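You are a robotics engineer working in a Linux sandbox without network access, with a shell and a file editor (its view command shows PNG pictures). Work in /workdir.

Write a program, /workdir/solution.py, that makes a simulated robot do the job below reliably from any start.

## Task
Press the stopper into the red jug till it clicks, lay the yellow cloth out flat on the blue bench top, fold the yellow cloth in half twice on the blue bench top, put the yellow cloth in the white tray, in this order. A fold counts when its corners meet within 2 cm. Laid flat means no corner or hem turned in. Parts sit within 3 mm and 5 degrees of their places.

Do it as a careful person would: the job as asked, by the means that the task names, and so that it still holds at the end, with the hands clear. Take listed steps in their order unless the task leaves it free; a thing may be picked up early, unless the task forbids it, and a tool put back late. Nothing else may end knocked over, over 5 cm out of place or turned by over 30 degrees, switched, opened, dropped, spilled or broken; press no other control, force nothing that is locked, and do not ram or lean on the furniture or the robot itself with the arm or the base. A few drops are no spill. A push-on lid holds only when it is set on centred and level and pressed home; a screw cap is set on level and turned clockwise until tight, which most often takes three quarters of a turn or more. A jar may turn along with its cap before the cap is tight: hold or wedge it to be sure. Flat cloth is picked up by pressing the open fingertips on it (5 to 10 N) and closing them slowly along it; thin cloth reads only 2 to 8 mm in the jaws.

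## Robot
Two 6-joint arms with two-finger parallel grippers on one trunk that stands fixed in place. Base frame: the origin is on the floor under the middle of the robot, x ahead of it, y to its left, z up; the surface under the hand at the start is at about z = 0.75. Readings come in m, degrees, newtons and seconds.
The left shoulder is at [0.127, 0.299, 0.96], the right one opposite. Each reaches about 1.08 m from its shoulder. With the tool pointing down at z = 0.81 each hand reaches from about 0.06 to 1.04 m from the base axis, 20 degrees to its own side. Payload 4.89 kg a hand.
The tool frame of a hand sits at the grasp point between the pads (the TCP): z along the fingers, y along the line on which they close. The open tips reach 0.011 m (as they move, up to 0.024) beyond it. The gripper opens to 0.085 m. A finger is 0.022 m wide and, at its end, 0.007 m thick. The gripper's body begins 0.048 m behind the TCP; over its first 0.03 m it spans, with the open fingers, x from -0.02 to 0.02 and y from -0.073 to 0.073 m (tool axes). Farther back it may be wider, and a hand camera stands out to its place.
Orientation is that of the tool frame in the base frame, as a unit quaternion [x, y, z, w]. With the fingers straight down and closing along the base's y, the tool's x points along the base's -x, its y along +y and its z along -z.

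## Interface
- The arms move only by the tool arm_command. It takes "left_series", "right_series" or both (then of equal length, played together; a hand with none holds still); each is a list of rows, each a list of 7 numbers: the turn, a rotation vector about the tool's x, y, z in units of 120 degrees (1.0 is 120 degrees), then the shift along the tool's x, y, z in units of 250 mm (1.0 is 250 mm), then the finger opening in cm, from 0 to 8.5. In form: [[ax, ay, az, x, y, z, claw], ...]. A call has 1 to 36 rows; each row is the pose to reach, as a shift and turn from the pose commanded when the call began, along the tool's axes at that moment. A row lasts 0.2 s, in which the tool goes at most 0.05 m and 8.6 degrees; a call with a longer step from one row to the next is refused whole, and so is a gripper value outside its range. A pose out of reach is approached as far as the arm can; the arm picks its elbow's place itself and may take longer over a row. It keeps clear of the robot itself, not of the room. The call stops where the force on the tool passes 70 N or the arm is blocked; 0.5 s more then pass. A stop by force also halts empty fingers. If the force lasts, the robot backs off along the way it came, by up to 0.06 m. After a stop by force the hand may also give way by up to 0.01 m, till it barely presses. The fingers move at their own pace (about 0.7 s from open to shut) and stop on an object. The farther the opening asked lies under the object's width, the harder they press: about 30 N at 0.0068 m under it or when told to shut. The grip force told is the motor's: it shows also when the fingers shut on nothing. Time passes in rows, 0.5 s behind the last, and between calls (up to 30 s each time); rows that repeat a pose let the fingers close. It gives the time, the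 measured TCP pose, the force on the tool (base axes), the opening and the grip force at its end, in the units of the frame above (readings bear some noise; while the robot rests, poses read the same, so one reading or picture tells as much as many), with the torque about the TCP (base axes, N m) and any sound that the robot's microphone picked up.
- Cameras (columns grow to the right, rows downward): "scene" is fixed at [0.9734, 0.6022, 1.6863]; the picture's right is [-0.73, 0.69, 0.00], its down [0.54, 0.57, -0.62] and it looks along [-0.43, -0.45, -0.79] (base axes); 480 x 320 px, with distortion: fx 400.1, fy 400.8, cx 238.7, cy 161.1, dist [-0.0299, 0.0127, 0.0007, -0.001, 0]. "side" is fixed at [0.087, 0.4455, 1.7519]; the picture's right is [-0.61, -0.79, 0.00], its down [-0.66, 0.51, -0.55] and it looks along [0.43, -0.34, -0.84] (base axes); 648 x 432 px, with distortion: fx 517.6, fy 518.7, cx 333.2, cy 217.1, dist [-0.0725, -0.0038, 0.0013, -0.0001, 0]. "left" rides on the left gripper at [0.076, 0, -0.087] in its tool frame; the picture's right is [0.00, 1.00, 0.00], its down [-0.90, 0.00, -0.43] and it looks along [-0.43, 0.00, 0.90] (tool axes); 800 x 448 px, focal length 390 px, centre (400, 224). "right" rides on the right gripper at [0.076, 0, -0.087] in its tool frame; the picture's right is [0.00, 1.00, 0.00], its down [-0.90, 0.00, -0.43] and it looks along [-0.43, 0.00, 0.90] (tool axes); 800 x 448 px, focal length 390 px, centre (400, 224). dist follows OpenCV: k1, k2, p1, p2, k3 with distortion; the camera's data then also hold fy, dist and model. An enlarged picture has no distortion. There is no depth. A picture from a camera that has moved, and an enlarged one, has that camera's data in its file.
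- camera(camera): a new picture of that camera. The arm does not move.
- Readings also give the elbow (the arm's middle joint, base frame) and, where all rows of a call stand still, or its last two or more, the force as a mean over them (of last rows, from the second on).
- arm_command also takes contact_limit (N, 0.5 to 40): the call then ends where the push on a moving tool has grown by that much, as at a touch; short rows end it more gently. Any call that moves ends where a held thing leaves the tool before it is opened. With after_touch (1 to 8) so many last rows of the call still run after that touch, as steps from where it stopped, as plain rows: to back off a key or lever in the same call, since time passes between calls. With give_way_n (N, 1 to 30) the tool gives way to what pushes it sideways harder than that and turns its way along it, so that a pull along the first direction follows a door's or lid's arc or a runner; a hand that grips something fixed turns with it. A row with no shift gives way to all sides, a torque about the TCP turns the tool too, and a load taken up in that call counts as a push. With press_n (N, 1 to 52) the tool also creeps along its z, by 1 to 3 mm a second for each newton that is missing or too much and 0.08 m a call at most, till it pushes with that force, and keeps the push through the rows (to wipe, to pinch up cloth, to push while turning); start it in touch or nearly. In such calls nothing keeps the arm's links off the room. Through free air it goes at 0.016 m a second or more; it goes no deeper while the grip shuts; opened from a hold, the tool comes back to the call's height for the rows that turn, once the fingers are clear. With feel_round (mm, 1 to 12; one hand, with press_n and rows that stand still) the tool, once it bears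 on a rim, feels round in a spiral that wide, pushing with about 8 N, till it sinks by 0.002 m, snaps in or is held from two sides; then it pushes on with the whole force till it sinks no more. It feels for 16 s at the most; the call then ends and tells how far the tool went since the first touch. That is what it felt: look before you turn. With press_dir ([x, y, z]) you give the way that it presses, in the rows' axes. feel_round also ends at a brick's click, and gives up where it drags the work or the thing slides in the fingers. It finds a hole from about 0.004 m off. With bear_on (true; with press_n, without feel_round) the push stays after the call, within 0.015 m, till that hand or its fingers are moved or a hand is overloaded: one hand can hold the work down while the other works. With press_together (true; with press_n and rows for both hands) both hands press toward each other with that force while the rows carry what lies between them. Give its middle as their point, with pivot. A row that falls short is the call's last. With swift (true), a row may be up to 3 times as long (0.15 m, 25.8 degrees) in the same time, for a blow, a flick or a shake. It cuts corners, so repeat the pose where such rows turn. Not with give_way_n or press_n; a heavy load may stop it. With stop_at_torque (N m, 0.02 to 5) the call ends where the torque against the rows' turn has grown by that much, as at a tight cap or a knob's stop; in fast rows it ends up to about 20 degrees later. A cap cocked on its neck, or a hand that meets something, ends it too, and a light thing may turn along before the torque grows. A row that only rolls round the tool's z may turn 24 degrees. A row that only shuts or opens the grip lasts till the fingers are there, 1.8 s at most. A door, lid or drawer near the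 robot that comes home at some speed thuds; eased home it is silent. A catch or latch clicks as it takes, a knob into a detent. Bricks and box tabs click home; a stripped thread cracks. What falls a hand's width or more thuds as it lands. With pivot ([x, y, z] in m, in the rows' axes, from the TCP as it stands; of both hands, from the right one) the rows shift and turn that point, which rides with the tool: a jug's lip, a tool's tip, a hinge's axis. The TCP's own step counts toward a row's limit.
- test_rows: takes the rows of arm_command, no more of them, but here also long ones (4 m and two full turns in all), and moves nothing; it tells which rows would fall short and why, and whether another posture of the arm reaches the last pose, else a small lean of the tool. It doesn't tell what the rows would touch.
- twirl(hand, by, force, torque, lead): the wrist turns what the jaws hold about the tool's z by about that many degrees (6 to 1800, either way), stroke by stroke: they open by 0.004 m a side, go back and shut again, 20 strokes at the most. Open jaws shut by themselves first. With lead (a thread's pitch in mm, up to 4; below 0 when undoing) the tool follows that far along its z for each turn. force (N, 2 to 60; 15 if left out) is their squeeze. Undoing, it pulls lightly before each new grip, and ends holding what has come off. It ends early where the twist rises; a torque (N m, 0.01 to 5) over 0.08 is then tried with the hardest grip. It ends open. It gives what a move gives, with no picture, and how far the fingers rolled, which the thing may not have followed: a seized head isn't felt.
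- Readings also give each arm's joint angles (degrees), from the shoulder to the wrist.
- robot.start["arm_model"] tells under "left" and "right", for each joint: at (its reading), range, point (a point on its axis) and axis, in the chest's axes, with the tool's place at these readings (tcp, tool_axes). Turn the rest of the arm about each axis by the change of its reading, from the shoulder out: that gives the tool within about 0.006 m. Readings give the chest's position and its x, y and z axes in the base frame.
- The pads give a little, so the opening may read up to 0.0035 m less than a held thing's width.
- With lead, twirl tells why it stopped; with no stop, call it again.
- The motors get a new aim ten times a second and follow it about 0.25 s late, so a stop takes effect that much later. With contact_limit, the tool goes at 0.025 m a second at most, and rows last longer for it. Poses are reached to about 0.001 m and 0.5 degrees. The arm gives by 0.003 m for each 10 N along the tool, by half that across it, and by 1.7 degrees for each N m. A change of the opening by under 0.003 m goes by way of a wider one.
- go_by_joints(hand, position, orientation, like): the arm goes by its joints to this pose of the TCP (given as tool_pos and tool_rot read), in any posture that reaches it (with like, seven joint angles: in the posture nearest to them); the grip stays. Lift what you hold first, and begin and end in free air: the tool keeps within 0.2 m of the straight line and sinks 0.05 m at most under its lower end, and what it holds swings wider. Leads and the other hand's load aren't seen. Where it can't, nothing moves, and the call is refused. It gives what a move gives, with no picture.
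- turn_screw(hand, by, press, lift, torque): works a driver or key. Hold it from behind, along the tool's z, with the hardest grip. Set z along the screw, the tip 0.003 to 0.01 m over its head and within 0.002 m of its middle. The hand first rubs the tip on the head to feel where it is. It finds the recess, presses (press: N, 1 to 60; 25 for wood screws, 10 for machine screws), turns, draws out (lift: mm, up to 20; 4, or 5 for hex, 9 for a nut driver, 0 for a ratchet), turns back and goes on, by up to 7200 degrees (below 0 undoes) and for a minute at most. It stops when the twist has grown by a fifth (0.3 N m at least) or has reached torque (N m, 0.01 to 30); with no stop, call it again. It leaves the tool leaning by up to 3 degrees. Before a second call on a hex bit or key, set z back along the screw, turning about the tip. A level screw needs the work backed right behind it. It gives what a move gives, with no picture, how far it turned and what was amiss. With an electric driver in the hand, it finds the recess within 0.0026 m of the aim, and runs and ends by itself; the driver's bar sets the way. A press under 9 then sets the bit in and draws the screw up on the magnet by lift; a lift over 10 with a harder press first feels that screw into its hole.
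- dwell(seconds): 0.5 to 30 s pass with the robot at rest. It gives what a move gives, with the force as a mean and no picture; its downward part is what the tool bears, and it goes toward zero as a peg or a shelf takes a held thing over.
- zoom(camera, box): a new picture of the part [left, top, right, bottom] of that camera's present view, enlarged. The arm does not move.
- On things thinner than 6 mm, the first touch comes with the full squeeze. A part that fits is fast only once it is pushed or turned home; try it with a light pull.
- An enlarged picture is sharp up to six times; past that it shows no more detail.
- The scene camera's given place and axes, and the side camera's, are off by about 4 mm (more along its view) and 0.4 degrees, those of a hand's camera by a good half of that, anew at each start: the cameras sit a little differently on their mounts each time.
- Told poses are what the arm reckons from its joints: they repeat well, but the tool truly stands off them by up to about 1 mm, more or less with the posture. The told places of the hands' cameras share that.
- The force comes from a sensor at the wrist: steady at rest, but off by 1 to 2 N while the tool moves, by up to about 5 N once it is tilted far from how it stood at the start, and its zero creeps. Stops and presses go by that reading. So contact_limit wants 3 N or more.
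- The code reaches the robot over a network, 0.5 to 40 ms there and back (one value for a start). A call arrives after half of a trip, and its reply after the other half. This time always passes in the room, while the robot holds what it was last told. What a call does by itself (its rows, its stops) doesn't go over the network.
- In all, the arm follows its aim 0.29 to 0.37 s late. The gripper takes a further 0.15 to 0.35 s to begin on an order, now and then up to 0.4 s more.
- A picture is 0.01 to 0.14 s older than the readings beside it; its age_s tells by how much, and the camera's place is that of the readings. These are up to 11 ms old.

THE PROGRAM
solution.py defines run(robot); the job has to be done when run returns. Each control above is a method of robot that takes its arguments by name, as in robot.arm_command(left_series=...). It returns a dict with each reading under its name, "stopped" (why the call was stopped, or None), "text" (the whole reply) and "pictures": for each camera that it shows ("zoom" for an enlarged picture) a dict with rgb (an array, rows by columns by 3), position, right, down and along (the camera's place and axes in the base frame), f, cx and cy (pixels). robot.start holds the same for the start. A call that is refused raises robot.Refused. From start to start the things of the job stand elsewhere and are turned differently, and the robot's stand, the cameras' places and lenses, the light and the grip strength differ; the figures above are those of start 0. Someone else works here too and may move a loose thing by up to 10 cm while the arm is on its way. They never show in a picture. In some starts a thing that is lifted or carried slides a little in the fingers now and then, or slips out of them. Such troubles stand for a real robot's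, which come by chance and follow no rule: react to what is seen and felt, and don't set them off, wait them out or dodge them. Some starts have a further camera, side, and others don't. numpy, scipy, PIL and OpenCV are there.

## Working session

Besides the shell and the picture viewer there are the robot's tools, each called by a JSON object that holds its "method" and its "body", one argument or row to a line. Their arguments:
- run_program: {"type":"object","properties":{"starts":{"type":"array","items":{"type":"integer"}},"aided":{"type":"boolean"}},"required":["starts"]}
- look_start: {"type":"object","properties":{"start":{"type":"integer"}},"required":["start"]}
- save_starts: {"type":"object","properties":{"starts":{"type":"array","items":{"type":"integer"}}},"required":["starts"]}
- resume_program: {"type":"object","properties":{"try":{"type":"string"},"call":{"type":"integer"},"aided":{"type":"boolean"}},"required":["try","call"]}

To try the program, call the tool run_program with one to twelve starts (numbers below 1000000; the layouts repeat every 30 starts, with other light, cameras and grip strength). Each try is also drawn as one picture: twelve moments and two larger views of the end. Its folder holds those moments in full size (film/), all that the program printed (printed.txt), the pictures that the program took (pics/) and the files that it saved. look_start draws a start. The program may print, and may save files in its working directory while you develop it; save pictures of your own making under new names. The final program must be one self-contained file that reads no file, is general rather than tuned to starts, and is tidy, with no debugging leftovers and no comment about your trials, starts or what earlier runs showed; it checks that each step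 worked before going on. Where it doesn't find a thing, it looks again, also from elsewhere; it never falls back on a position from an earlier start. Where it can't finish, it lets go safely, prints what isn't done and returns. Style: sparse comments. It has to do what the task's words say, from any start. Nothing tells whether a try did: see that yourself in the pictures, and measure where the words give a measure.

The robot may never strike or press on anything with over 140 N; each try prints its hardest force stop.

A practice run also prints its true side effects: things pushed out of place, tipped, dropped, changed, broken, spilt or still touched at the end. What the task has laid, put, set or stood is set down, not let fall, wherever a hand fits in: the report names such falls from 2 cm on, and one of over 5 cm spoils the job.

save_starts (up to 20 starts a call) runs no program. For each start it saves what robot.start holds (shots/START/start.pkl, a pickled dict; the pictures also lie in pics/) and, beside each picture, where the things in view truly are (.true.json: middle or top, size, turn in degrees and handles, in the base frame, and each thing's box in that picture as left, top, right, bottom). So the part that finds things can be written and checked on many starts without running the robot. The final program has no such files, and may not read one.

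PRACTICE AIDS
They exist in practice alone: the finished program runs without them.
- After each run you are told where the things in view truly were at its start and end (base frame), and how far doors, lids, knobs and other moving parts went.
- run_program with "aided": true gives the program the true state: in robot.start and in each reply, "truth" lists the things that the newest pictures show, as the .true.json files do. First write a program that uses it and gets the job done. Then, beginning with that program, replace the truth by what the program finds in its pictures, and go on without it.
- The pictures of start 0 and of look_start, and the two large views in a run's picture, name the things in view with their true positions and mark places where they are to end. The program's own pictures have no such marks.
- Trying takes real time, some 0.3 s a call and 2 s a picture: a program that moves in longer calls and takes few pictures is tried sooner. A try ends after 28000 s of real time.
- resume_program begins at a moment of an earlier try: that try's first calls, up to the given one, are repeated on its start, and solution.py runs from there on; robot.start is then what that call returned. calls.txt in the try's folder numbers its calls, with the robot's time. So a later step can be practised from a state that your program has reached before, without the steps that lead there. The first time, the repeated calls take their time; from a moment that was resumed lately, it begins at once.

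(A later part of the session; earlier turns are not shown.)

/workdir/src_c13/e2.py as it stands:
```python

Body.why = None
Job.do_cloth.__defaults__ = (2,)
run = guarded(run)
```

```bash
cd /workdir; for s in 90 71 106 69 74 64 128 75 78 80; do echo == $s; grep -hE 'REP weak|REP gripped|REP lean' runs/101_start$s/log.txt | cut -c1-110 | grep -v 'REP lean' | paste - - | sed 's/{.*//' | head -14; done
```

```text
== 90
[208.5 326s c110] REP weak [] [(0.0127, 20.6), (0.0124, 21.2)]	[208.5 326s c110] REP gripped [(0.0127, 20.6), (0.0124, 21.2)] 
[268.5 406s c143] REP weak ['left', 'right'] [(0.0015, 5.2), (0.0019, 3.8)]	[270.4 410s c144] REP gripped [(0.0015, 21.9), (0.0015, 21.5)] 
[328.1 527s c175] REP weak ['left'] [(0.0025, 8.0), (0.0019, 21.5)]	[329.8 533s c176] REP gripped [(0.0019, 21.7), (0.0019, 22.0)] 
[372.8 621s c200] REP weak [] [(0.0136, 21.5)]	[372.8 621s c200] REP gripped [(0.0136, 21.5)] 
[420.2 684s c223] REP weak [] [(0.0133, 21.8)]	[420.2 684s c223] REP gripped [(0.0133, 21.8)] 
[469.1 747s c246] REP weak [] [(0.0127, 19.7)]	[469.1 747s c246] REP gripped [(0.0127, 19.7)] 
[516.9 816s c269] REP weak [] [(0.0127, 21.8)]	[516.9 816s c269] REP gripped [(0.0127, 21.8)] 
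[564.9 900s c292] REP weak [] [(0.0127, 21.9)]	[564.9 900s c292] REP gripped [(0.0127, 21.9)] 
[613.3 970s c315] REP weak [] [(0.0127, 20.2)]	[613.3 970s c315] REP gripped [(0.0127, 20.2)] 
[811.7 1256s c402] REP weak ['right'] [(0.0015, 21.7), (0.0019, 2.6)]	[813.4 1259s c403] REP gripped [(0.0015, 21.7), (0.0015, 21.8)] 
[872.2 1361s c435] REP weak ['left', 'right'] [(0.0031, 3.2), (0.0028, 3.9)]	[873.9 1366s c436] REP gripped [(0.0025, 22.1), (0.0025, 21.4)] 
[1055.7 1727s c520] REP weak [] [(0.0015, 22.1), (0.0115, 22.5)]	[1055.7 1727s c520] REP gripped [(0.0015, 22.1), (0.0115, 22.5)] 
[1099.2 1774s c544] REP weak [] [(0.0015, 21.9), (0.0121, 18.1)]	[1099.2 1774s c544] REP gripped [(0.0015, 21.9), (0.0121, 18.1)] 
[1142.9 1819s c568] REP weak [] [(0.0015, 21.6), (0.0124, 22.0)]	[1142.9 1819s c568] REP gripped [(0.0015, 21.6), (0.0124, 22.0)] 
== 71
[311.5 540s c164] REP weak [] [(0.0016, 26.8), (0.0016, 26.3)]	[311.5 540s c164] REP gripped [(0.0016, 26.8), (0.0016, 26.3)] 
[370.5 649s c196] REP weak ['right'] [(0.0023, 20.2), (0.0023, 12.9)]	[372.2 655s c197] REP gripped [(0.0023, 20.6), (0.0023, 26.5)] 
[414.9 735s c221] REP weak [] [(0.0032, 27.0)]	[414.9 735s c221] REP gripped [(0.0032, 27.0)] 
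[655.2 1168s c321] REP weak ['right'] [(0.0016, 26.4), (0.002, 8.9)]	[656.4 1172s c322] REP gripped [(0.0016, 27.0), (0.0016, 27.5)] 
[820.0 1393s c399] REP weak [] [(0.0016, 22.9), (0.0016, 27.3)]	[820.0 1393s c399] REP gripped [(0.0016, 22.9), (0.0016, 27.3)] 
[878.0 1497s c431] REP weak [] [(0.004, 16.3), (0.012, 16.5)]	[878.0 1497s c431] REP gripped [(0.004, 16.3), (0.012, 16.5)] 
[1032.6 1742s c500] REP weak ['left'] [(0.0016, 11.8), (0.0016, 26.4)]	[1033.8 1744s c501] REP gripped [(0.0016, 27.6), (0.0016, 27.0)] 
[1091.7 1836s c533] REP weak [] [(0.0096, 22.0), (0.0023, 16.3)]	[1091.7 1836s c533] REP gripped [(0.0096, 22.0), (0.0023, 16.3)] 
== 106
[474.4 804s c215] REP weak [] [(0.0024, 16.4), (0.002, 21.6)]	[474.4 804s c215] REP gripped [(0.0024, 16.4), (0.002, 21.6)] 
[637.7 1093s c298] REP weak ['left'] [(0.0016, 8.0), (0.0016, 33.8)]	[638.8 1095s c299] REP gripped [(0.0016, 33.5), (0.0016, 33.8)] 
[697.6 1189s c331] REP weak [] [(0.0024, 18.0), (0.0064, 18.5)]	[697.6 1189s c331] REP gripped [(0.0024, 18.0), (0.0064, 18.5)] 
[962.2 1673s c448] REP weak [] [(0.002, 33.5), (0.0016, 18.9)]	[962.2 1673s c448] REP gripped [(0.002, 33.5), (0.0016, 18.9)] 
[1021.6 1783s c481] REP weak ['left', 'right'] [(0.0024, 11.1), (0.0024, 14.5)]	[1023.3 1789s c482] REP gripped [(0.0024, 33.9), (0.0024, 34.0)] 
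[1427.3 2314s c657] REP weak ['right'] [(0.0016, 19.8), (0.002, 11.2)]	[1429.1 2317s c658] REP gripped [(0.0016, 20.3), (0.002, 34.2)] 
[1488.3 2407s c691] REP weak ['right'] [(0.012, 28.5), (0.0024, 13.7)]	[1490.0 2410s c692] REP gripped [(0.012, 29.0), (0.0024, 34.1)] 
== 69
[734.4 1460s c342] REP weak ['right'] [(0.0017, 15.3), (0.002, 6.0)]	[735.9 1462s c343] REP gripped [(0.0017, 15.6), (0.0017, 23.6)] 
[793.5 1575s c375] REP weak [] [(0.0025, 17.5), (0.0101, 19.1)]	[793.5 1575s c375] REP gripped [(0.0025, 17.5), (0.0101, 19.1)] 
[1094.0 2048s c506] REP weak [] [(0.0017, 15.6), (0.0017, 23.8)]	[1094.0 2048s c506] REP gripped [(0.0017, 15.6), (0.0017, 23.8)] 
[1150.8 2144s c537] REP weak ['left'] [(0.0025, 11.7), (0.0132, 16.7)]	[1152.5 2147s c538] REP gripped [(0.002, 24.3), (0.0132, 16.6)] 
[2378.1 3713s c1059] REP weak ['left'] [(0.0017, 12.4), (0.0017, 24.1)]	[2380.0 3718s c1060] REP gripped [(0.0017, 23.8), (0.0017, 24.5)] 
[2436.6 3833s c1091] REP weak [] [(0.0112, 20.9), (0.002, 23.4)]	[2436.6 3833s c1091] REP gripped [(0.0112, 20.9), (0.002, 23.4)] 
[2632.9 4143s c1176] REP weak [] [(0.0017, 23.6), (0.0092, 23.3)]	[2632.9 4143s c1176] REP gripped [(0.0017, 23.6), (0.0092, 23.3)] 
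[2672.2 4186s c1196] REP weak ['left', 'right'] [(0.0017, 12.5), (0.002, 10.4)]	[2674.1 4189s c1197] REP gripped [(0.0017, 23.6), (0.002, 24.5)] 
[2730.7 4279s c1228] REP weak [] [(0.0025, 15.4), (0.002, 18.6)]	[2730.7 4279s c1228] REP gripped [(0.0025, 15.4), (0.002, 18.6)] 
[2774.5 4353s c1252] REP weak [] [(0.0031, 23.5)]	[2774.5 4353s c1252] REP gripped [(0.0031, 23.5)] 
== 74
[206.6 357s c103] REP weak [] [(0.0019, 25.8), (0.0026, 25.8)]	[206.6 357s c103] REP gripped [(0.0019, 25.8), (0.0026, 25.8)] 
[442.0 804s c217] REP weak [] [(0.0016, 17.5), (0.0019, 18.4)]	[442.0 804s c217] REP gripped [(0.0016, 17.5), (0.0019, 18.4)] 
[498.8 919s c249] REP weak [] [(0.0019, 25.8), (0.0019, 25.3)]	[498.8 919s c249] REP gripped [(0.0019, 25.8), (0.0019, 25.3)] 
[540.9 1009s c273] REP weak [] [(0.0032, 26.0)]	[540.9 1009s c273] REP gripped [(0.0032, 26.0)] 
== 64
[354.2 595s c177] REP weak [] [(0.002, 23.6), (0.0016, 25.9)]	[354.2 595s c177] REP gripped [(0.002, 23.6), (0.0016, 25.9)] 
[411.6 692s c210] REP weak [] [(0.002, 22.0), (0.002, 18.9)]	[411.6 692s c210] REP gripped [(0.002, 22.0), (0.002, 18.9)] 
[453.3 765s c234] REP weak [] [(0.0031, 25.7)]	[453.3 765s c234] REP gripped [(0.0031, 25.7)] 
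== 128
[483.3 747s c241] REP weak ['left'] [(0.0016, 7.9), (0.0016, 29.3)]	[485.1 750s c242] REP gripped [(0.0016, 29.7), (0.0016, 29.9)] 
[541.3 853s c273] REP weak ['right'] [(0.002, 29.8), (0.0023, 5.1)]	[543.0 858s c274] REP gripped [(0.002, 29.6), (0.002, 29.8)] 
[585.2 942s c298] REP weak [] [(0.0032, 29.6)]	[585.2 942s c298] REP gripped [(0.0032, 29.6)] 
== 75
[294.6 525s c150] REP weak [] [(0.0016, 16.1), (0.0016, 25.5)]	[294.6 525s c150] REP gripped [(0.0016, 16.1), (0.0016, 25.5)] 
[354.0 646s c182] REP weak ['left'] [(0.0023, 9.0), (0.0023, 19.1)]	[355.7 651s c183] REP gripped [(0.0023, 25.4), (0.0023, 19.4)] 
[399.0 733s c207] REP weak [] [(0.0036, 26.0)]	[399.0 733s c207] REP gripped [(0.0036, 26.0)] 
== 78
[220.6 333s c130] REP weak ['left'] [(0.0015, 13.1), (0.0015, 37.6)]	[222.3 337s c131] REP gripped [(0.0015, 37.7), (0.0015, 37.7)] 
[281.0 457s c163] REP weak ['right'] [(0.002, 25.1), (0.0024, 6.9)]	[282.8 461s c164] REP gripped [(0.002, 25.0), (0.002, 38.0)] 
[325.5 549s c188] REP weak ['right'] [(0.0036, 11.0)]	[327.2 554s c189] REP gripped [(0.0028, 38.4)] 
== 80
[194.3 373s c109] REP weak [] [(0.0015, 30.1), (0.0015, 29.4)]	[194.3 373s c109] REP gripped [(0.0015, 30.1), (0.0015, 29.4)] 
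[252.3 496s c142] REP weak ['left', 'right'] [(0.0025, 9.2), (0.0025, 9.3)]	[254.1 503s c143] REP gripped [(0.0021, 29.9), (0.0021, 29.5)] 
[295.7 599s c167] REP weak [] [(0.0032, 29.7)]	[295.7 599s c167] REP gripped [(0.0032, 29.7)] 
```

```bash
cd /workdir; cat src/arm.py; diff src_c13/fold.py src/fold.py
```

```text
class Arm:
    """Joint model of one arm, for reach and clearance checks."""

    def __init__(self, start, hand):
        m = start["arm_model"][hand]
        chest, axes = np.array(start["chest position"]), np.array(start["chest axes"])
        self.keep = [i for i, r in enumerate(m["range"]) if r[1] > r[0]]
        self.at = np.radians(m["at"])[self.keep]
        self.range = np.radians(m["range"])[self.keep]
        self.point = np.array(m["point"])[self.keep] @ axes + chest
        self.axis = np.array([unit(a) for a in np.array(m["axis"])[self.keep] @ axes])
        self.tcp = np.array(m["tcp"]) @ axes + chest
        self.tool = Rotation.from_quat(start[hand + "_tool_rot"]).as_matrix()
        self.cross = np.array([np.cross(np.eye(3), a) for a in self.axis])

    def forward(self, q):
        R, t = np.eye(3), np.zeros(3)
        points, axes = [], []
        for p, a, K, d in zip(self.point, self.axis, self.cross, q - self.at):
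            points.append(R @ p + t)
            axes.append(R @ a)
            R = R @ (np.eye(3) + np.sin(d) * K + (1 - np.cos(d)) * K @ K)
            t = points[-1] - R @ p
        return R @ self.tcp + t, R @ self.tool, np.array(points), np.array(axes)

    def solve(self, p, r, q):
        goal = r.as_matrix()
        for _ in range(40):
            tcp, R, points, axes = self.forward(q)
            err = np.r_[p - tcp, 0.3 * cv2.Rodrigues(goal @ R.T)[0].ravel()]
            if np.linalg.norm(err) < 5e-4:
                return q if q[2] > np.radians(14) and abs(np.sin(q[4])) > 0.25 else None
            J = np.vstack([np.cross(axes, tcp - points).T, 0.3 * axes.T])
            dq = J.T @ np.linalg.solve(J @ J.T + 1e-4 * np.eye(6), err)
            q = np.clip(q + dq * min(1, 0.4 / np.abs(dq).max()), self.range[:, 0], self.range[:, 1])
        return None

    def spheres(self, q, claw):
        """Rows of x, y, z and radius that cover the arm from the elbow down."""
        tcp, R, points, _ = self.forward(q)
        elbow, wrist1, wrist2 = points[2:5]
        hub = tcp - 0.242 * R[:, 2]
        balls = [(*(elbow + (wrist1 - elbow) * t), 0.045) for t in np.linspace(0, 1, 8)]
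        balls += [(*elbow, 0.07), (*wrist1, 0.055), (*(wrist1 + wrist2) / 2, 0.045), (*wrist2, 0.048), (*hub, 0.048)]
        balls += [(*(tcp - d * R[:, 2]), 0.043) for d in (0.09, 0.13, 0.18)]
        balls += [(*(tcp + R @ [0.076, 0, -0.087]), 0.032)]
        for side in (-1, 1):
            balls += [(*(tcp + R @ [0, side * (claw / 200 + out), z]), r)
                      for out, z, r in ((0.004, 0.01, 0.013), (0.014, -0.02, 0.018), (0.012, -0.05, 0.022))]
        return np.array(balls)
5a6,9
> # Ways to close on a jutting end: the lower tip's place, the share of the opening left, and the rows to get there.
> # On hems the jaws narrow as they rise, so that a curled corner cannot flip over; a bulky spine is lifted first.
> ON_HEMS = ((-0.005, -0.012, 0.4, 5), (-0.005, 0, 0.17, 3), (-0.004, 0.008, 0, 3))
> ON_SPINE = ((-0.005, 0, 1, 3), (0, 0.016, 1, 2), (0, 0.016, 0, 6))
38c42
<         self.skew = 0.0
---
>         self.skew = self.held = 0.0
53c57
<     def corner_seen(self, hand, xy, end, z):
---
>     def corner_seen(self, hand, xy, end, z, back):
57c61
<         offsets = [border(cam, xy - 0.025 * side, end, warmth, z), border(cam, xy - 0.045 * end, side, warmth)]
---
>         offsets = [border(cam, xy - 0.025 * side, end, warmth, z), border(cam, xy - back * end, side, warmth)]
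74c78
<             cam, seen[h] = self.corner_seen(h, near[h], -AHEAD, BENCH_Z - 0.003)
---
>             cam, seen[h] = self.corner_seen(h, near[h], -AHEAD, BENCH_Z - 0.003, 0.045)
92,93c96,97
<     def take_end(self, ends):
<         """Lifts the jutting end on the lower fingers and closes on it. Where the tips hold it, or None."""
---
>     def take_end(self, ends, closing):
>         """Lifts the jutting end on the lower fingers and closes on it. Where the tips hold it; None unless it is thicker than the last one held."""
105,106c109,114
<         self.go(tips(-0.03, 0.04, lean, jaws), under, tips(-0.005, -0.032, lean, jaws, step=0.015), tips(-0.005, 0, lean, jaws, step=0.012),
<                 tips(0, 0.016, lean, jaws, step=0.012), tips(0, 0.016, lean, rows=6, ease=True, rest=2))
---
>         shut = [tips(ahead, z, lean, share * jaws, rows=rows, ease=True) for ahead, z, share, rows in closing]
>         self.go(tips(-0.03, 0.04, lean, jaws), under, tips(-0.005, -0.032, lean, jaws, step=0.015), *shut, {"rows": 2})
>         weak = [h for h in grips if self.now[h + "_gripper_force"] < 15]
>         self.log("REP weak", weak, [(self.gap(h), self.now[h + "_gripper_force"]) for h in grips])
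>         if weak:
>             self.go({h: (None, None, 0.55) for h in weak}, {"rows": 2, **{h: (None, None, 0.0) for h in weak}})
109c117
<         if all(0.0009 < self.gap(h) < 0.008 for h in grips):
---
>         if all(self.held + 0.00015 < self.gap(h) < 0.008 for h in grips):
117c125
<         grips = near and self.take_end(inset(near))
---
>         grips = near and self.take_end(inset(near), ON_HEMS)
122c130
<             left, right = (far[h] + (grips[h] - near[h]) * [-1, 1] + [0.002, 0] for h in HANDS)
---
>             left, right = (far[h] + (grips[h] - near[h]) * [-1, 1] for h in HANDS)
128c136
<             found = {h: self.corner_seen(h, far[h], AHEAD, BENCH_Z + 0.002)[1] for h in HANDS}
---
>             found = {h: self.corner_seen(h, far[h], AHEAD, BENCH_Z + 0.002, 0.025)[1] for h in HANDS}
137a146
>         self.held = min((self.gap(h) for h in HANDS if self.now[h + "_gripper_force"] > 20), default=self.held)
141c150
<         while HALF < width < side.length - 0.032 and self.tension() < slack + 1.2:
---
>         while HALF < width < side.length - 0.018 and self.tension() < slack + 1.2:
159c168
<         """Whether the outline is a clean rectangle of the right size: layers that lie askew make it larger or ragged."""
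---
>         """Whether the cloth is a clean rectangle of the right size: layers that lie askew make it larger or ragged."""
164c173,175
<         return shape.whole and np.abs(excess).max() < 0.016 + slack and all(s.ragged < 0.009 + slack and s.missing < 0.016 + slack for s in sides)
---
>         self.log("stray", shape.stray() * 1e6)
>         return (shape.whole and np.abs(excess).max() < 0.018 + slack and shape.stray() < 6e-5 + 0.1 * max(slack, 0)
>                 and all(s.ragged < 0.011 + slack and s.missing < 0.015 + slack for s in sides))
185c196,199
<         shape = self.at_edge(self.fold, shape, -AHEAD, lambda s: min(side.length for side in s.sides()) > SIDE - 0.03)
---
>         sides, self.held = shape.sides(), 0.0008
>         # The hem that stays on the bench is not stretched, so the straightest one is left there.
>         k = max((k for k in range(4) if sides[k].out[0] < 0.2), key=lambda k: min(sides[k - 2].length, SIDE - 0.005) - 0.004 * sides[k].out[0])
>         shape = self.at_edge(self.fold, shape, sides[k].out, lambda s: min(side.length for side in s.sides()) > SIDE - 0.03)
212c226
<         grip = self.take_end({"right": (near["left"] + near["right"]) / 2})
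---
>         grip = self.take_end({"right": (near["left"] + near["right"]) / 2}, ON_SPINE)
232c246
<         return shape and self.is_neat(shape, HALF, slack + 0.002) and (np.abs(turned(shape.points - middle, -turn)) < half).all()
---
>         return shape and self.is_neat(shape, HALF, slack - 0.004) and (np.abs(turned(shape.points - middle, -turn)) < half).all()
257,258c271,272
<             except Unsafe:
<                 self.log("UNSAFE", self.why)
---
>             except self.setbacks:
>                 self.log("UNSAFE", __import__("traceback").format_exc()[-300:], self.why)
282c296
<         except (Failed, self.robot.Refused) as error:
---
>         except (Failed, *self.setbacks) as error:
```

```bash
cd /workdir; grep -nE ' c(10[5-9]|11[0-2]|19[5-9]|20[0-2])\]' runs/101_start90/log.txt | cut -c1-260; ls runs/101_start90 runs/101_start90/film | head -40; sed -n '108,112p;198,202p' runs/101_start90/calls.txt | cut -c1-400
```

```text
141:[202.7 313s c107] REP corner left [0.352  0.1803] [np.float64(-0.00899999999999998), np.float64(0.0010000000000000286)] [ 0.359  0.18   0.737  0.353 -0.141  0.735  0.679 -0.165  0.751  0.678  0.161  0.762]
143:[202.7 314s c108] REP corner right [ 0.352  -0.1503] [np.float64(-0.001999999999999974), np.float64(0.0010000000000000286)] [ 0.359  0.18   0.737  0.353 -0.141  0.735  0.679 -0.165  0.751  0.678  0.161  0.762]
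144:[202.7 314s c108] REP edges 0.38 [np.float64(0.001500000000000029), np.float64(0.00250000000000003)]
145:[202.7 314s c109] REP lean 45 every row is in reach
147:[208.5 326s c110] REP weak [] [(0.0127, 20.6), (0.0124, 21.2)]
148:[208.5 326s c110] REP gripped [(0.0127, 20.6), (0.0124, 21.2)] {'left': array([0.378 , 0.1593]), 'right': array([ 0.376 , -0.1293])} [ 0.352  0.18   0.771  0.35  -0.141  0.772  0.665 -0.161  0.751  0.658  0.165  0.762]
289:[363.3 609s c196] REP corner left [0.35   0.1004] [np.float64(0.001500000000000029), np.float64(0.0005000000000000282)] [0.518 0.104 0.751 0.496 0.102 0.751 0.501 0.101 0.751 0.509 0.103 0.752]
291:[363.3 610s c197] REP corner right [ 0.35   -0.0704] [np.float64(-0.0004999999999999727), np.float64(-0.003999999999999976)] [0.518 0.104 0.751 0.496 0.102 0.751 0.501 0.101 0.751 0.509 0.103 0.752]
292:[363.3 610s c197] REP edges 0.378 [np.float64(-0.0004999999999999727), np.float64(0.0005000000000000282)]
294:[367.2 612s c199] REP lean 45 every row is in reach
296:[372.8 621s c200] REP weak [] [(0.0136, 21.5)]
297:[372.8 621s c200] REP gripped [(0.0136, 21.5)] {'right': array([0.3715, 0.0172])} [0.518 0.104 0.751 0.496 0.102 0.751 0.501 0.101 0.751 0.51  0.103 0.752]
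runs/101_start90:
calls.txt
film
film.png
hover056left.pkl
hover068left.pkl
hover069right.pkl
hover107left.pkl
hover108right.pkl
hover140left.pkl
hover141right.pkl
hover147left.pkl
hover148right.pkl
hover155left.pkl
hover156right.pkl
hover172left.pkl
hover173right.pkl
hover179left.pkl
hover180right.pkl
hover184left.pkl
hover185right.pkl
hover196left.pkl
hover197right.pkl
hover219left.pkl
hover220right.pkl
hover242left.pkl
hover243right.pkl
hover265left.pkl
hover266right.pkl
hover288left.pkl
hover289right.pkl
hover311left.pkl
hover312right.pkl
hover332left.pkl
hover344left.pkl
hover345right.pkl
hover399left.pkl
hover400right.pkl
hover406left.pkl
hover407right.pkl
108 202.8 s camera
109 202.9 s test_rows
110 208.5 s arm_command
111 211.8 s arm_command
112 215.8 s arm_command
198 367.2 s arm_command
199 367.3 s test_rows
200 372.8 s arm_command
201 376.1 s arm_command
202 380.1 s arm_command
```

```bash
cd /workdir; cat src/body.py
```

```text
class Failed(Exception):
    pass


class Unsafe(Failed):
    pass


class Body:
    """Motion in the base frame. A pose is (position, (yaw, pitch, roll), claw in cm)."""

    def __init__(self, robot):
        self.robot = robot
        self.now = robot.start
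        # Worth a fresh try: a blocked way, a refused call, or an outline too odd to fit.
        self.setbacks = (Unsafe, robot.Refused, ValueError, IndexError, cv2.error)
        self.claw = {h: 8.5 for h in HANDS}
        self.arms = {h: Arm(robot.start, h) for h in HANDS}
        self.gains = {h: white_balance(robot.start["pictures"][h]) for h in HANDS}
        self.bench = None
        self.tray = None
        self.jug = None
        self.handle = None
        self.clicked = False

    def pos(self, hand):
        return np.array(self.now[hand + "_tool_pos"], float)

    def rot(self, hand):
        return Rotation.from_quat(self.now[hand + "_tool_rot"])

    def gap(self, hand):
        return float(self.now[hand + "_finger_gap"])

    def force(self, hand):
        return np.array(self.now[hand + "_contact_force"], float)

    def joints(self, hand):
        return np.radians(self.now[hand + "_joint angles"])[self.arms[hand].keep]

    def attitude(self, hand):
        """Yaw, pitch and roll, with the yaw counted as the wrist has wound it."""
        a, q = angles(self.rot(hand)), np.degrees(self.joints(hand))
        wound = (q[0] - q[5]) * self.arms[hand].axis[0, 2]
        a[0] = wound + wrap(a[0] - wound)
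        return a

    def solve(self, hand, p, a):
        a, q = np.r_[a, 0, 0][:3], self.joints(hand)
        q[5] = q[0] - np.radians(a[0]) * self.arms[hand].axis[0, 2]
        return self.arms[hand].solve(p, down(*a), q)

    def call(self, name, **args):
        reply = getattr(self.robot, name)(**args)
        if "left_tool_pos" in reply:
            self.now = reply
        self.clicked |= "snap" in reply["text"]
        return reply

    def look(self, camera):
        return Cam(self.call("camera", camera=camera)["pictures"][camera], self.claw.get(camera), self.gains.get(camera, 1.0))

    def zoom(self, camera, box):
        return Cam(self.call("zoom", camera=camera, box=[int(round(b)) for b in box])["pictures"]["zoom"])

    def rows(self, hand, poses):
        p0, r0 = self.pos(hand), self.rot(hand).inv()
        return [[*((r0 * down(*a)).as_rotvec(degrees=True) / 120).tolist(), *(r0.apply(p - p0) / 0.25).tolist(), float(c)]
                for p, a, c in poses]

    def play(self, tracks, **options):
        n = len(next(iter(tracks.values())))
        for i in range(0, n, 36):
            part = {h: t[i:i + 36] for h, t in tracks.items()}
            reply = self.call("arm_command", **{h + "_series": self.rows(h, t) for h, t in part.items()}, **options)
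            for h, t in part.items():
                self.claw[h] = t[-1][2]
            if reply["stopped"]:
                break
        return reply

    def plan(self, legs, step=0.042, turn=7.5):
        """Cuts legs, each {hand: pose} with None for 'as it is', into rows."""
        state = {h: (self.pos(h), self.attitude(h), self.claw[h]) for h in HANDS if any(h in leg for leg in legs)}
        tracks = {h: [] for h in state}
        for leg in legs:
            goal, n = {}, leg.get("rows", 1)
            for h, old in state.items():
                p, a, c = (o if v is None else v for o, v in zip(old, tuple(leg.get(h, ())) + (None,) * 3))
                goal[h] = (np.array(p, float), np.r_[a, 0, 0][:3].astype(float), c)
                n = max(n, norm(goal[h][0] - old[0]) / leg.get("step", step), norm(goal[h][1] - old[1]) / turn)
            n = int(np.ceil(n))
            for h, (p0, a0, c0) in state.items():
                p1, a1, c1 = goal[h]
                for t in np.arange(1, n + 1) / n:
                    tracks[h].append((p0 + (p1 - p0) * t, a0 + (a1 - a0) * t, c0 + (c1 - c0) * t if leg.get("ease") else c1))
                tracks[h] += [tracks[h][-1]] * leg.get("rest", 0)
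            state = goal
        return tracks

    def room(self, balls, near=None):
        """The least gap between these spheres and the walls or the jug."""
        p, r = balls[:, :3], balls[:, 3]
        gaps = [1.0]
        if self.bench is not None:
            gaps += [(p[:, 1] - r - self.bench[0, 1]).min() + 0.01, (self.bench[1, 0] - p[:, 0] - r).min() - 0.02]
        if self.tray is not None and near != "tray":
            middle, half, turn = self.tray[:3]
            out = np.abs(turned(p[:, :2] - middle, -turn)) - half
            out = np.where(out.max(1) > 0, norm(np.maximum(out, 0)), np.maximum(-out.max(1) - 0.006, 0))
            gaps.append((np.hypot(out, np.maximum(p[:, 2] - TRAY_RIM, 0)) - r).min() - 0.004)
        if self.jug is not None and near != "jug":
            posts = [(self.jug, 0.037, JUG_TOP - 0.07), (self.jug, 0.028, JUG_TOP - 0.025)]
            if self.handle is None:
                posts += [(self.jug, 0.065, JUG_TOP - 0.065)]
            else:
                posts += [(self.jug + d * heading(self.handle), 0.016, JUG_TOP - 0.03) for d in (0.047, -0.03)]
            for xy, radius, top in posts:
                gaps.append((np.hypot(norm(p[:, :2] - xy), np.maximum(p[:, 2] - top, 0)) - radius - r).min())
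        return min(gaps)

    def safe(self, tracks, near=None, margin=0.006):
        """Whether all rows are in reach and clear of the walls, the jug and the other arm."""
        q = {h: self.joints(h) for h in HANDS}
        balls = {h: self.arms[h].spheres(q[h], self.claw[h]) for h in HANDS}

        def gap():
            a, b = balls.values()
            between = (norm(a[:, None, :3] - b[None, :, :3]) - a[:, None, 3] - b[None, :, 3]).min()
            return min(between - 0.01, *(self.room(balls[h], near) for h in tracks))

        least = min(margin, gap() - 0.002)
        for row in zip(*tracks.values()):
            for h, (p, a, claw) in zip(tracks, row):
                q[h] = self.arms[h].solve(p, down(*a), q[h])
                if q[h] is None:
                    self.why = ("reach", h, p, a)
                    return False
                balls[h] = self.arms[h].spheres(q[h], claw)
            if gap() < least:
                self.why = ("gap", gap(), [self.room(balls[h], near) for h in tracks], row)
                return False
        return True

    def go(self, *legs, step=0.042, turn=7.5, near=None, **options):
        tracks = self.plan(legs, step, turn)
        if not self.safe(tracks, near):
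            raise Unsafe("no clear way for the arm")
        return self.play(tracks, **options)

    def move(self, hand, p=None, a=None, claw=None, rows=1, rest=0, **options):
        return self.go({hand: (p, a, claw), "rows": rows, "rest": rest}, **options)

    def within_reach(self, hand, p, a):
        """The point, drawn toward the shoulder as far as the arm needs."""
        arm, p = self.arms[hand], np.array(p, float)
        for _ in range(30):
            q = self.solve(hand, p, a)
            if q is not None and q[2] > np.radians(20):
                break
            p[:2] += 0.012 * unit(arm.point[0, :2] - p[:2])
        return p

    def route(self, goals, then=(), floor=BENCH_Z + 0.11):
        """Legs that bring the hands to their goals over whatever stands between, or None."""
        for height in (floor, JUG_TOP + 0.05, JUG_TOP + 0.11):
            for turn_late in (False, True):
                rise, cross = {}, {}
                for h, (p, a, claw) in goals.items():
                    here, now = self.pos(h), self.attitude(h)
                    a = now if a is None else a
                    if here[2] < height - 0.005 and (norm(here[:2] - p[:2]) > 0.02 or abs(now[0] - np.ravel(a)[0]) > 10):
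                        rise[h] = (self.within_reach(h, at(here, height), now),)
                        cross[h] = (self.within_reach(h, at(p, max(height, p[2])), a), None if turn_late else a, claw)
                    elif here[2] >= height - 0.005:
                        cross[h] = (self.within_reach(h, at(p, max(height, p[2])), a), None if turn_late else a, claw)
                legs = [leg for leg in (rise, cross) if leg] + [dict(goals, rest=1)]
                if self.safe(self.plan(legs + list(then))):
                    return legs
        return None

    def travel(self, goals, **options):
        legs = self.route(goals, **options)
        if legs is None:
            raise Unsafe("no clear way for the arm")
        return self.go(*legs)
```

```bash
cd /workdir; for d in runs/0[7-9]*_start* runs/10*_start*; do [ -f $d/log.txt ] || continue; n=$(grep -c 'REP gripped' $d/log.txt); b=$(grep 'REP gripped' $d/log.txt | sed 's/{.*//' | grep -cE '\(0\.0(0[5-9]|[1-9])'); [ $n -gt 0 ] && echo -n "$(basename $d):$b/$n  "; done; echo; sed -n '110p;200p' runs/101_start90/calls.txt; ls runs/101_start90/film runs/101_start90/pics | head -30; grep -n 'def log' -A14 src/dbg.py
```

```text
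084_start53:0/1  085_start53:1/1  088_start53:0/1  090_start53:0/1  092_start51:0/2  093_start51:0/1  094_start51:0/3  095_start100:1/7  095_start59:0/3  095_start61:0/3  095_start65:0/3  095_start72:0/3  095_start84:0/3  096_start66:0/3  096_start73:0/4  096_start77:0/3  096_start79:0/3  096_start82:0/2  096_start92:0/6  096_start93:0/4  096_start97:0/3  101_start106:2/7  101_start128:0/3  101_start64:0/3  101_start69:4/10  101_start71:2/8  101_start74:0/4  101_start75:0/3  101_start78:0/3  101_start80:0/3  101_start90:19/23  
110 208.5 s arm_command
200 372.8 s arm_command
runs/101_start90/film:
00_0s.png
01_47s.png
02_106s.png
03_180s.png
04_274s.png
05_420s.png
06_582s.png
07_757s.png
08_877s.png
09_1085s.png
10_1338s.png
11_1620s.png

runs/101_start90/pics:
000_left.json
000_left.png
000_right.json
000_right.png
000_scene.json
000_scene.png
000_side.json
000_side.png
002_left.json
002_left.png
003_right.json
003_right.png
006_left.json
006_left.png
009_left.json
```

```bash
cd /workdir; sed -n '144,152p;294,300p' runs/101_start90/log.txt | cut -c1-700
```

```text
[202.7 314s c108] REP edges 0.38 [np.float64(0.001500000000000029), np.float64(0.00250000000000003)]
[202.7 314s c109] REP lean 45 every row is in reach
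      c110 t208.5 {} l:24 p[0.356  0.1589 0.775 ] a[-90.  45.  -0.] f[-0.1  1.4 -2.8] g0.0127 20.6 r:24 p[ 0.3547 -0.1287  0.7756] a[90. 45.  0.] f[-1.   0.1  0.1] g0.0124 21.2 
[208.5 326s c110] REP weak [] [(0.0127, 20.6), (0.0124, 21.2)]
[208.5 326s c110] REP gripped [(0.0127, 20.6), (0.0124, 21.2)] {'left': array([0.378 , 0.1593]), 'right': array([ 0.376 , -0.1293])} [ 0.352  0.18   0.771  0.35  -0.141  0.772  0.665 -0.161  0.751  0.658  0.165  0.762]
      c111 t211.8 {} l:13 p[0.3586 0.159  0.8531] a[-90.  -0.  -0.] f[-0.2 -0.1 -1.1] g0.0409 0.0 r:13 p[ 0.3566 -0.1291  0.8528] a[90. -0. -0.] f[-0.4  0.1  0.1] g0.0403 0.0 
      c112 t215.8 {} l:16 p[0.3876 0.0275 1.1993] a[ 0. -0.  0.] f[-0.5  0.   0. ] g0.0849 0.0 r:16 p[ 0.4585 -0.4307  1.0593] a[0. 0. 0.] f[-0.6 -0.1 -0.2] g0.0853 0.1 
      c113 camera {'camera': 'left'}
      c114 t217.6 {} l:4 p[0.4132 0.0292 1.2275] a[-0. 16. -0.] f[-0.6  0.3 -1.4] g0.0849 0.0 
[367.2 612s c199] REP lean 45 every row is in reach
      c200 t372.8 {} r:24 p[0.3541 0.0174 0.7836] a[90. 45. -1.] f[-1.   0.   0.8] g0.0136 21.5 
[372.8 621s c200] REP weak [] [(0.0136, 21.5)]
[372.8 621s c200] REP gripped [(0.0136, 21.5)] {'right': array([0.3715, 0.0172])} [0.518 0.104 0.751 0.496 0.102 0.751 0.501 0.101 0.751 0.51  0.103 0.752]
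      c201 t376.1 {} r:13 p[0.3517 0.0171 0.8527] a[90. -0.  0.] f[ 0.4 -0.9  0.3] g0.0403 0.1 
      c202 t380.1 {} l:16 p[0.3048 0.0353 1.1977] a[-0.  0.  0.] f[-0.3  0.  -0.6] g0.0853 0.0 r:16 p[ 0.4606 -0.4298  1.0615] a[ 0. -0. -0.] f[-0.4 -0.5  0.3] g0.0853 0.1 
      c203 camera {'camera': 'left'}
```

```bash
cd /workdir; ls runs/101_start90/pics | grep png | tr '\n' ' ' | cut -c1-900; echo; grep -nE ' c(43[0-9]|44[01])[] ]' runs/101_start71/log.txt | cut -c1-250; cat src/dbg.py | head -90; cat src/e18.py
```

```text
000_left.png 000_right.png 000_scene.png 000_side.png 002_left.png 003_right.png 006_left.png 009_left.png 011_left.png 017_left.png 025_left.png 033_left.png 059_left.png 062_left.png 063_right.png 065_left.png 069_left.png 082_left.png 085_left.png 086_right.png 101_left.png 110_left.png 116_left.png 118_left.png 124_left.png 133_left.png 134_right.png 140_left.png 142_left.png 150_left.png 152_left.png 160_left.png 162_left.png 170_left.png 171_right.png 177_scene.png 178_left.png 179_right.png 186_left.png 187_right.png 190_left.png 198_left.png 205_left.png 206_right.png 212_scene.png 213_left.png 214_right.png 218_left.png 219_right.png 221_left.png 223_right.png 231_left.png 232_right.png 239_left.png 247_left.png 249_right.png 256_left.png 257_right.png 264_left.png 272_left.png 274_right.png 281_left.png 282_right.png 289_left.png 296_left.png 299_right.png 306_left.png 307_righ

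667:[872.3 1485s c430] REP lean 45 every row is in reach
668:      c431 t878.0 {} l:24 p[0.3547 0.0656 0.7756] a[-90.  45.  -0.] f[ 2.   3.9 -1.8] g0.004 16.3 r:24 p[ 0.3548 -0.0568  0.7755] a[90. 45.  0.] f[ 0.6  1.6 -1.8] g0.012 16.5 
669:[878.0 1497s c431] REP weak [] [(0.004, 16.3), (0.012, 16.5)]
670:[878.0 1497s c431] REP gripped [(0.004, 16.3), (0.012, 16.5)] {'left': array([0.3762, 0.0658]), 'right': array([ 0.3762, -0.0562])} [ 0.344 -0.078  0.778  0.347 -0.073  0.775  0.665 -0.059  0.751  0.654 -0.053  0.763]
671:      c432 t881.5 {} l:13 p[0.356  0.0651 0.8524] a[-90.  -0.   0.] f[ 0.5 -0.6  0.2] g0.04 0.0 r:13 p[ 0.356  -0.0559  0.8524] a[90. -0. -0.] f[ 0.3  0.9 -0.1] g0.04 0.1 
672:      c433 t885.5 {} l:16 p[0.387  0.0258 1.1997] a[-0.  0.  0.] f[0.7 0.  0. ] g0.0852 0.1 r:16 p[ 0.4586 -0.481   1.0588] a[-0. -0.  0.] f[0.6 1.2 0.2] g0.0852 0.0 
673:      c434 camera {'camera': 'left'}
674:[885.5 1513s c434] view 0.45736689685898857 (True, array([0.5138, 0.0076]))
675:      c435 t889.5 {} l:15 p[0.5173 0.1067 0.8238] a[-91.  -0.   0.] f[ 0.6 -0.6  0.7] g0.03 0.1 r:15 p[ 0.5105 -0.092   0.8225] a[89.  0. -0.] f[0.7 0.7 0.7] g0.03 0.1 
676:      c436 t891.0 {} l:4 p[0.5166 0.1077 0.7775] a[-91.   0.   0.] f[ 0.7 -0.3  0.7] g0.03 0.1 r:4 p[ 0.5119 -0.0919  0.7778] a[88.  0.  0.] f[1.  1.1 1.1] g0.03 0.1 
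677:      c437 t892.5 {'press_n': 4} l:4 p[0.5169 0.1079 0.7734] a[-91.  -0.   0.] f[ 0.6 -0.3  3.2] g0.0304 0.0 r:4 p[ 0.5119 -0.0919  0.7745] a[88.  0.  0.] f[0.5 0.9 0.8] g0.03 0.2 
678:      c438 t894.6 {'press_n': 4} l:7 p[0.5658 0.1365 0.7733] a[-88.   0.  -0.] f[-0.7 -1.4  3.8] g0.03 0.0 r:7 p[ 0.5736 -0.0637  0.7735] a[92. -0. -0.] f[-1.9 -2.9  7.2] g0.0308 0.4 
679:[894.6 1524s c438] rubbed None
680:      c439 t895.9 {} l:3 p[0.5652 0.1374 0.8216] a[-88.   0.  -0.] f[ 0.6 -0.6  0.4] g0.03 0.1 r:3 p[ 0.5736 -0.0633  0.8213] a[92. -0. -0.] f[0.6 0.6 0. ] g0.03 0.0 
681:      c440 t899.8 {} l:16 p[0.44   0.0573 1.2001] a[ 0.  0. -0.] f[ 0.9 -1.1  0.1] g0.0852 0.1 r:16 p[ 0.4597 -0.4803  1.0604] a[ 0. -0.  0.] f[1.  1.  0.1] g0.0852 0.0 
682:      c441 camera {'camera': 'left'}
683:[899.8 1532s c441] view 0.4549966584985519 (True, array([0.5143, 0.0141]))
684:[899.8 1532s c441] neat? 178:166/3/4 -84:316/3/6 3:165/2/8 96:300/1/4
685:[899.8 1532s c441] REP seen spread 312 (-152,+21,z-30) (-150,+21,z-32) (+156,-17,z1) (+146,-24,z13)
686:[899.8 1532s c441] stray 790.9999999999999
687:[899.8 1532s c441] REDO

import time as _time, pickle as _pickle, json as _json
_T0 = _time.time()
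def truth(reply, name):
    for x in reply.get("truth") or []:
        if x["name"] == name: return x
def save(name, cams):
    one = lambda cam: dict(rgb=cam.rgb, position=cam.pos, right=cam.R[0], down=cam.R[1], along=cam.R[2], f=cam.K[0,0], fy=cam.K[1,1], cx=cam.K[0,2], cy=cam.K[1,2], dist=cam.dist, jaws=cam.jaws)
    _pickle.dump([one(c) for c in cams] if isinstance(cams, list) else one(cams), open(name + ".pkl", "wb"))
np.set_printoptions(precision=4, suppress=True, linewidth=200)
def _log(self, *a):
    with open("log.txt", "a") as f:
        print(f"[{self.now['time']:.1f} {_time.time()-_T0:.0f}s c{self.ncall}]", *a, file=f)
Body.log = _log
Body.ncall = 0
_call = Body.call
def _call2(self, name, **args):
    r = _call(self, name, **args)
    self.ncall += 1
    extra = [l for l in r["text"].split("\n") if not l.startswith(("left_", "right_", "chest", "time", "left joints", "right joints"))]
    with open("log.txt", "a") as f:
        if name == "test_rows": pass
        elif name in ("camera", "zoom"):
            print(f"      c{self.ncall} {name} {args}", file=f)
        else:
            hs = [h for h in HANDS if h + "_series" in args]
            print(f"      c{self.ncall} t{r['time']:.1f}", {k: v for k, v in args.items() if "series" not in k}, *[f"{h[0]}:{len(args[h+'_series'])} p{self.pos(h)} a{angles(self.rot(h)).round(0)} f{self.force(h)} g{self.gap(h)} {r[h+'_gripper_force']}" for h in hs], [e[:170] for e in extra] or "", file=f)
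    if r.get("truth"):
        with open("truth.jsonl", "a") as f: print(_json.dumps(dict(call=self.ncall, name=name, truth=r["truth"])), file=f)
    return r
Body.call = _call2
def guarded(f):
    def run(robot):
        import traceback
        try: f(robot)
        except Exception:
            open("log.txt", "a").write(traceback.format_exc()); print("EXC")
    return run
def resumed(robot, layout):
    st = _pickle.load(open(f"/workdir/shots/{layout}/start.pkl", "rb"))
    class R:
        start = st
        Refused = robot.Refused
        def __getattr__(self, k): return getattr(robot, k)
    b = Job(R())
    b.now = robot.start
    b.claw = {h: min(round(b.gap(h) * 100, 1), 8.5) if b.gap(h) > 0.01 else 0.0 for h in HANDS}
    return b

def corners(b):
    t = truth(b.now, "yellow cloth")
    return np.array(t["own_corners"]) if t else np.zeros((4, 3))
def _snap(b, name, half=0.2):
    p = (b.pos("left") + b.pos("right")) / 2 - 0.07 * UP if norm(b.pos("left") - b.pos("right")) < 0.4 else min((b.pos(h) for h in HANDS), key=lambda p: p[2]) - 0.05 * UP
    cam = Cam(b.robot.start["pictures"]["scene"]); u, v = cam.project(p); r = cam.K[0, 0] * half / norm(p - cam.pos)
    box = [max(u - r, 0), max(v - r * .8, 0), min(u + r, cam.w), min(v + r * .8, cam.h)]
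    if box[2] - box[0] > 20 and box[3] - box[1] > 20: save(f"zoom{b.ncall:03d}{name}", b.zoom("scene", box))
    b.log(name, "spread", spread_mm(b), corners(b).ravel(), [b.pos(h) for h in HANDS], [b.gap(h) for h in HANDS])
Body.snap = _snap
def setup(robot, layout, jug):
    b = resumed(robot, layout)
    T = {}
    import glob
    for f in glob.glob(f'/workdir/shots/{layout}/pics/*.true.json'):
        for t in _json.load(open(f))['things']: T[t['name']] = t
    c = np.array(T['blue bench top']['top'][:2]); b.bench = np.array([c - [.345, .605], c + [.345, .605]])
    b.tray = (c + [-.13, -.32], np.array([.115, .115]), 0.0, True); b.jug = np.array(jug); b.stoppered = True
    b.choose_site(); b.cloth = b.site
    return b

def spread_mm(b):
    C = corners(b); return round(1000 * norm(C[:, None] - C[None]).max())

def report(b, name, way=None):
    C = corners(b); way = -AHEAD if way is None else way
    D = C[:, :2] - C[:, :2].mean(0)
    b.log("REP", name, "spread", spread_mm(b), " ".join(f"({-d @ way * 1000:+.0f},{d @ turned(way, 90) * 1000:+.0f},z{(c[2] - .75) * 1000:.0f})" for d, c in zip(D, C)))

def hung(b, name):
    if not b.now.get("truth"): return b.log("REP", name)
    b.look("scene"); C = corners(b); L, R = b.pos("left"), b.pos("right"); u = unit((L - R)[:2]); m = (L + R) / 2
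    b.log("REP", name, " ".join(f"({(c - m)[:2] @ turned(u, -90) * 1000:+.0f},{(c - m)[:2] @ u * 1000:+.0f},z{(c[2] - m[2]) * 1000:.0f})" for c in C), f"w{norm(L - R) * 1000:.0f}", b.force("left").round(1))

def sides_true(b, name):
    if not truth(b.now, "yellow cloth"): return b.log("REP", name)
    C = corners(b); b.log("REP", name, (1000 * norm(C - np.roll(C, -1, 0))).round(), (1000 * C[:, 2] - 750).round(), truth(b.now, "yellow cloth")["lies_open"])

def corner_zooms(b, name, ks=range(4)):
    cam = b.look("left"); C = corners(b); sides_true(b, name)
    for k in ks:

exec(open("/workdir/exp.py").read())
@guarded
def run(robot):
    b = setup(robot, LAYOUT, JUG)
    b.claw = dict(left=8.5, right=8.5); b.edge = EDGE
    b.look("scene"); b.log("REP start", corners(b).ravel())
    grips = {h: np.array([min(x + DEPTH, b.edge), y - INSET * SIGN[h]]) for h, (x, y) in NEAR.items()}
    tips = lambda *p, **o: b.fingertips(grips, *p, **o)
    b.go(tips(-0.03, 0.04, LEAN, 7.0), tips(-0.03, -0.032, LEAN, 7.0), tips(-0.005, -0.032, LEAN, 7.0, step=0.015))
    b.look("scene"); b.log("REP under", corners(b).ravel())
    for group in WAY:
        b.go(*(tips(a, z, LEAN, j, **o) for a, z, j, o in group))
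        b.look("scene"); b.log("REP", group[-1][:3], [(b.gap(h), b.now[h + "_gripper_force"]) for h in grips], corners(b).ravel())
        if SHOW: V["pics"] = ("x",); pics(b, "x")
    b.log("ENDED", grips)
```

```bash
cd /workdir; grep -iE 'jug|park' runs/101_start90/log.txt | head -8 | cut -c1-200; sed -n '90,130p' src/dbg.py; cat exp.py; cat src/e2.py
```

```text
[63.5 69s c44] jug down 0.00019999999999997797
[1612.4 2274s c830] jug down -9.999999999998899e-05
    for k in ks:
        u, v = cam.project(C[k] + 0.02 * unit(C.mean(0) - C[k])); u, v = np.clip(u, 45, 755), np.clip(v, 36, 412)
        save(f"zoom{b.ncall:03d}{name}c{k}", b.zoom("left", [u - 45, v - 36, u + 45, v + 36]))

def closeups(b, shape, name, hand="left"):
    try:
        b.travel({hand: (at(shape.middle + [-0.02, 0], BENCH_Z + 0.2), 0, 8.5)})
        save(f"close{b.ncall + 1:03d}{name}", b.look(hand)); report(b, name)
    except Unsafe: pass

def _rays(self, px):
    px = np.asarray(px, float)
    n = cv2.undistortPoints(px.reshape(-1, 1, 2) + 0.5, self.K, self.dist).reshape(-1, 2)
    d = np.c_[n, np.ones(len(n))] @ self.R
    return (d / np.linalg.norm(d, axis=1, keepdims=True)).reshape(px.shape[:-1] + (3,))
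Cam.rays = _rays
def _on_plane(self, px, z):
    d = self.rays(px)
    return self.pos + d * ((z - self.pos[2]) / d[..., 2])[..., None]
Cam.on_plane = _on_plane

def pics(b, n):
    if n in V["pics"]:
        for h in HANDS: save(f"zoom{h[0]}{b.ncall:03d}{n}", b.zoom(h, [200, 130, 600, 430]))
import os
LAYOUT, JUG, EDGE = 6, (0.595, 0.465), 0.5267
NEAR = dict(left=(0.5051, 0.0796), right=(0.5026, -0.087))
INSET, LEAN, SHOW = 0.016, 45, False
S = dict(step=0.012); E = dict(ease=True)
WAY = [[(-0.005, -0.012, 2.8, dict(E, rows=5)), (-0.005, 0, 1.2, dict(E, rows=3)), (-0.002, 0.008, 0, dict(E, rows=3, rest=2))], [(-0.002, 0.008, 0.55, dict(rows=1)), (-0.002, 0.008, 0, dict(rows=2))]]

Body.why = None
Job.do_cloth.__defaults__ = (4,)
run = guarded(run)
```

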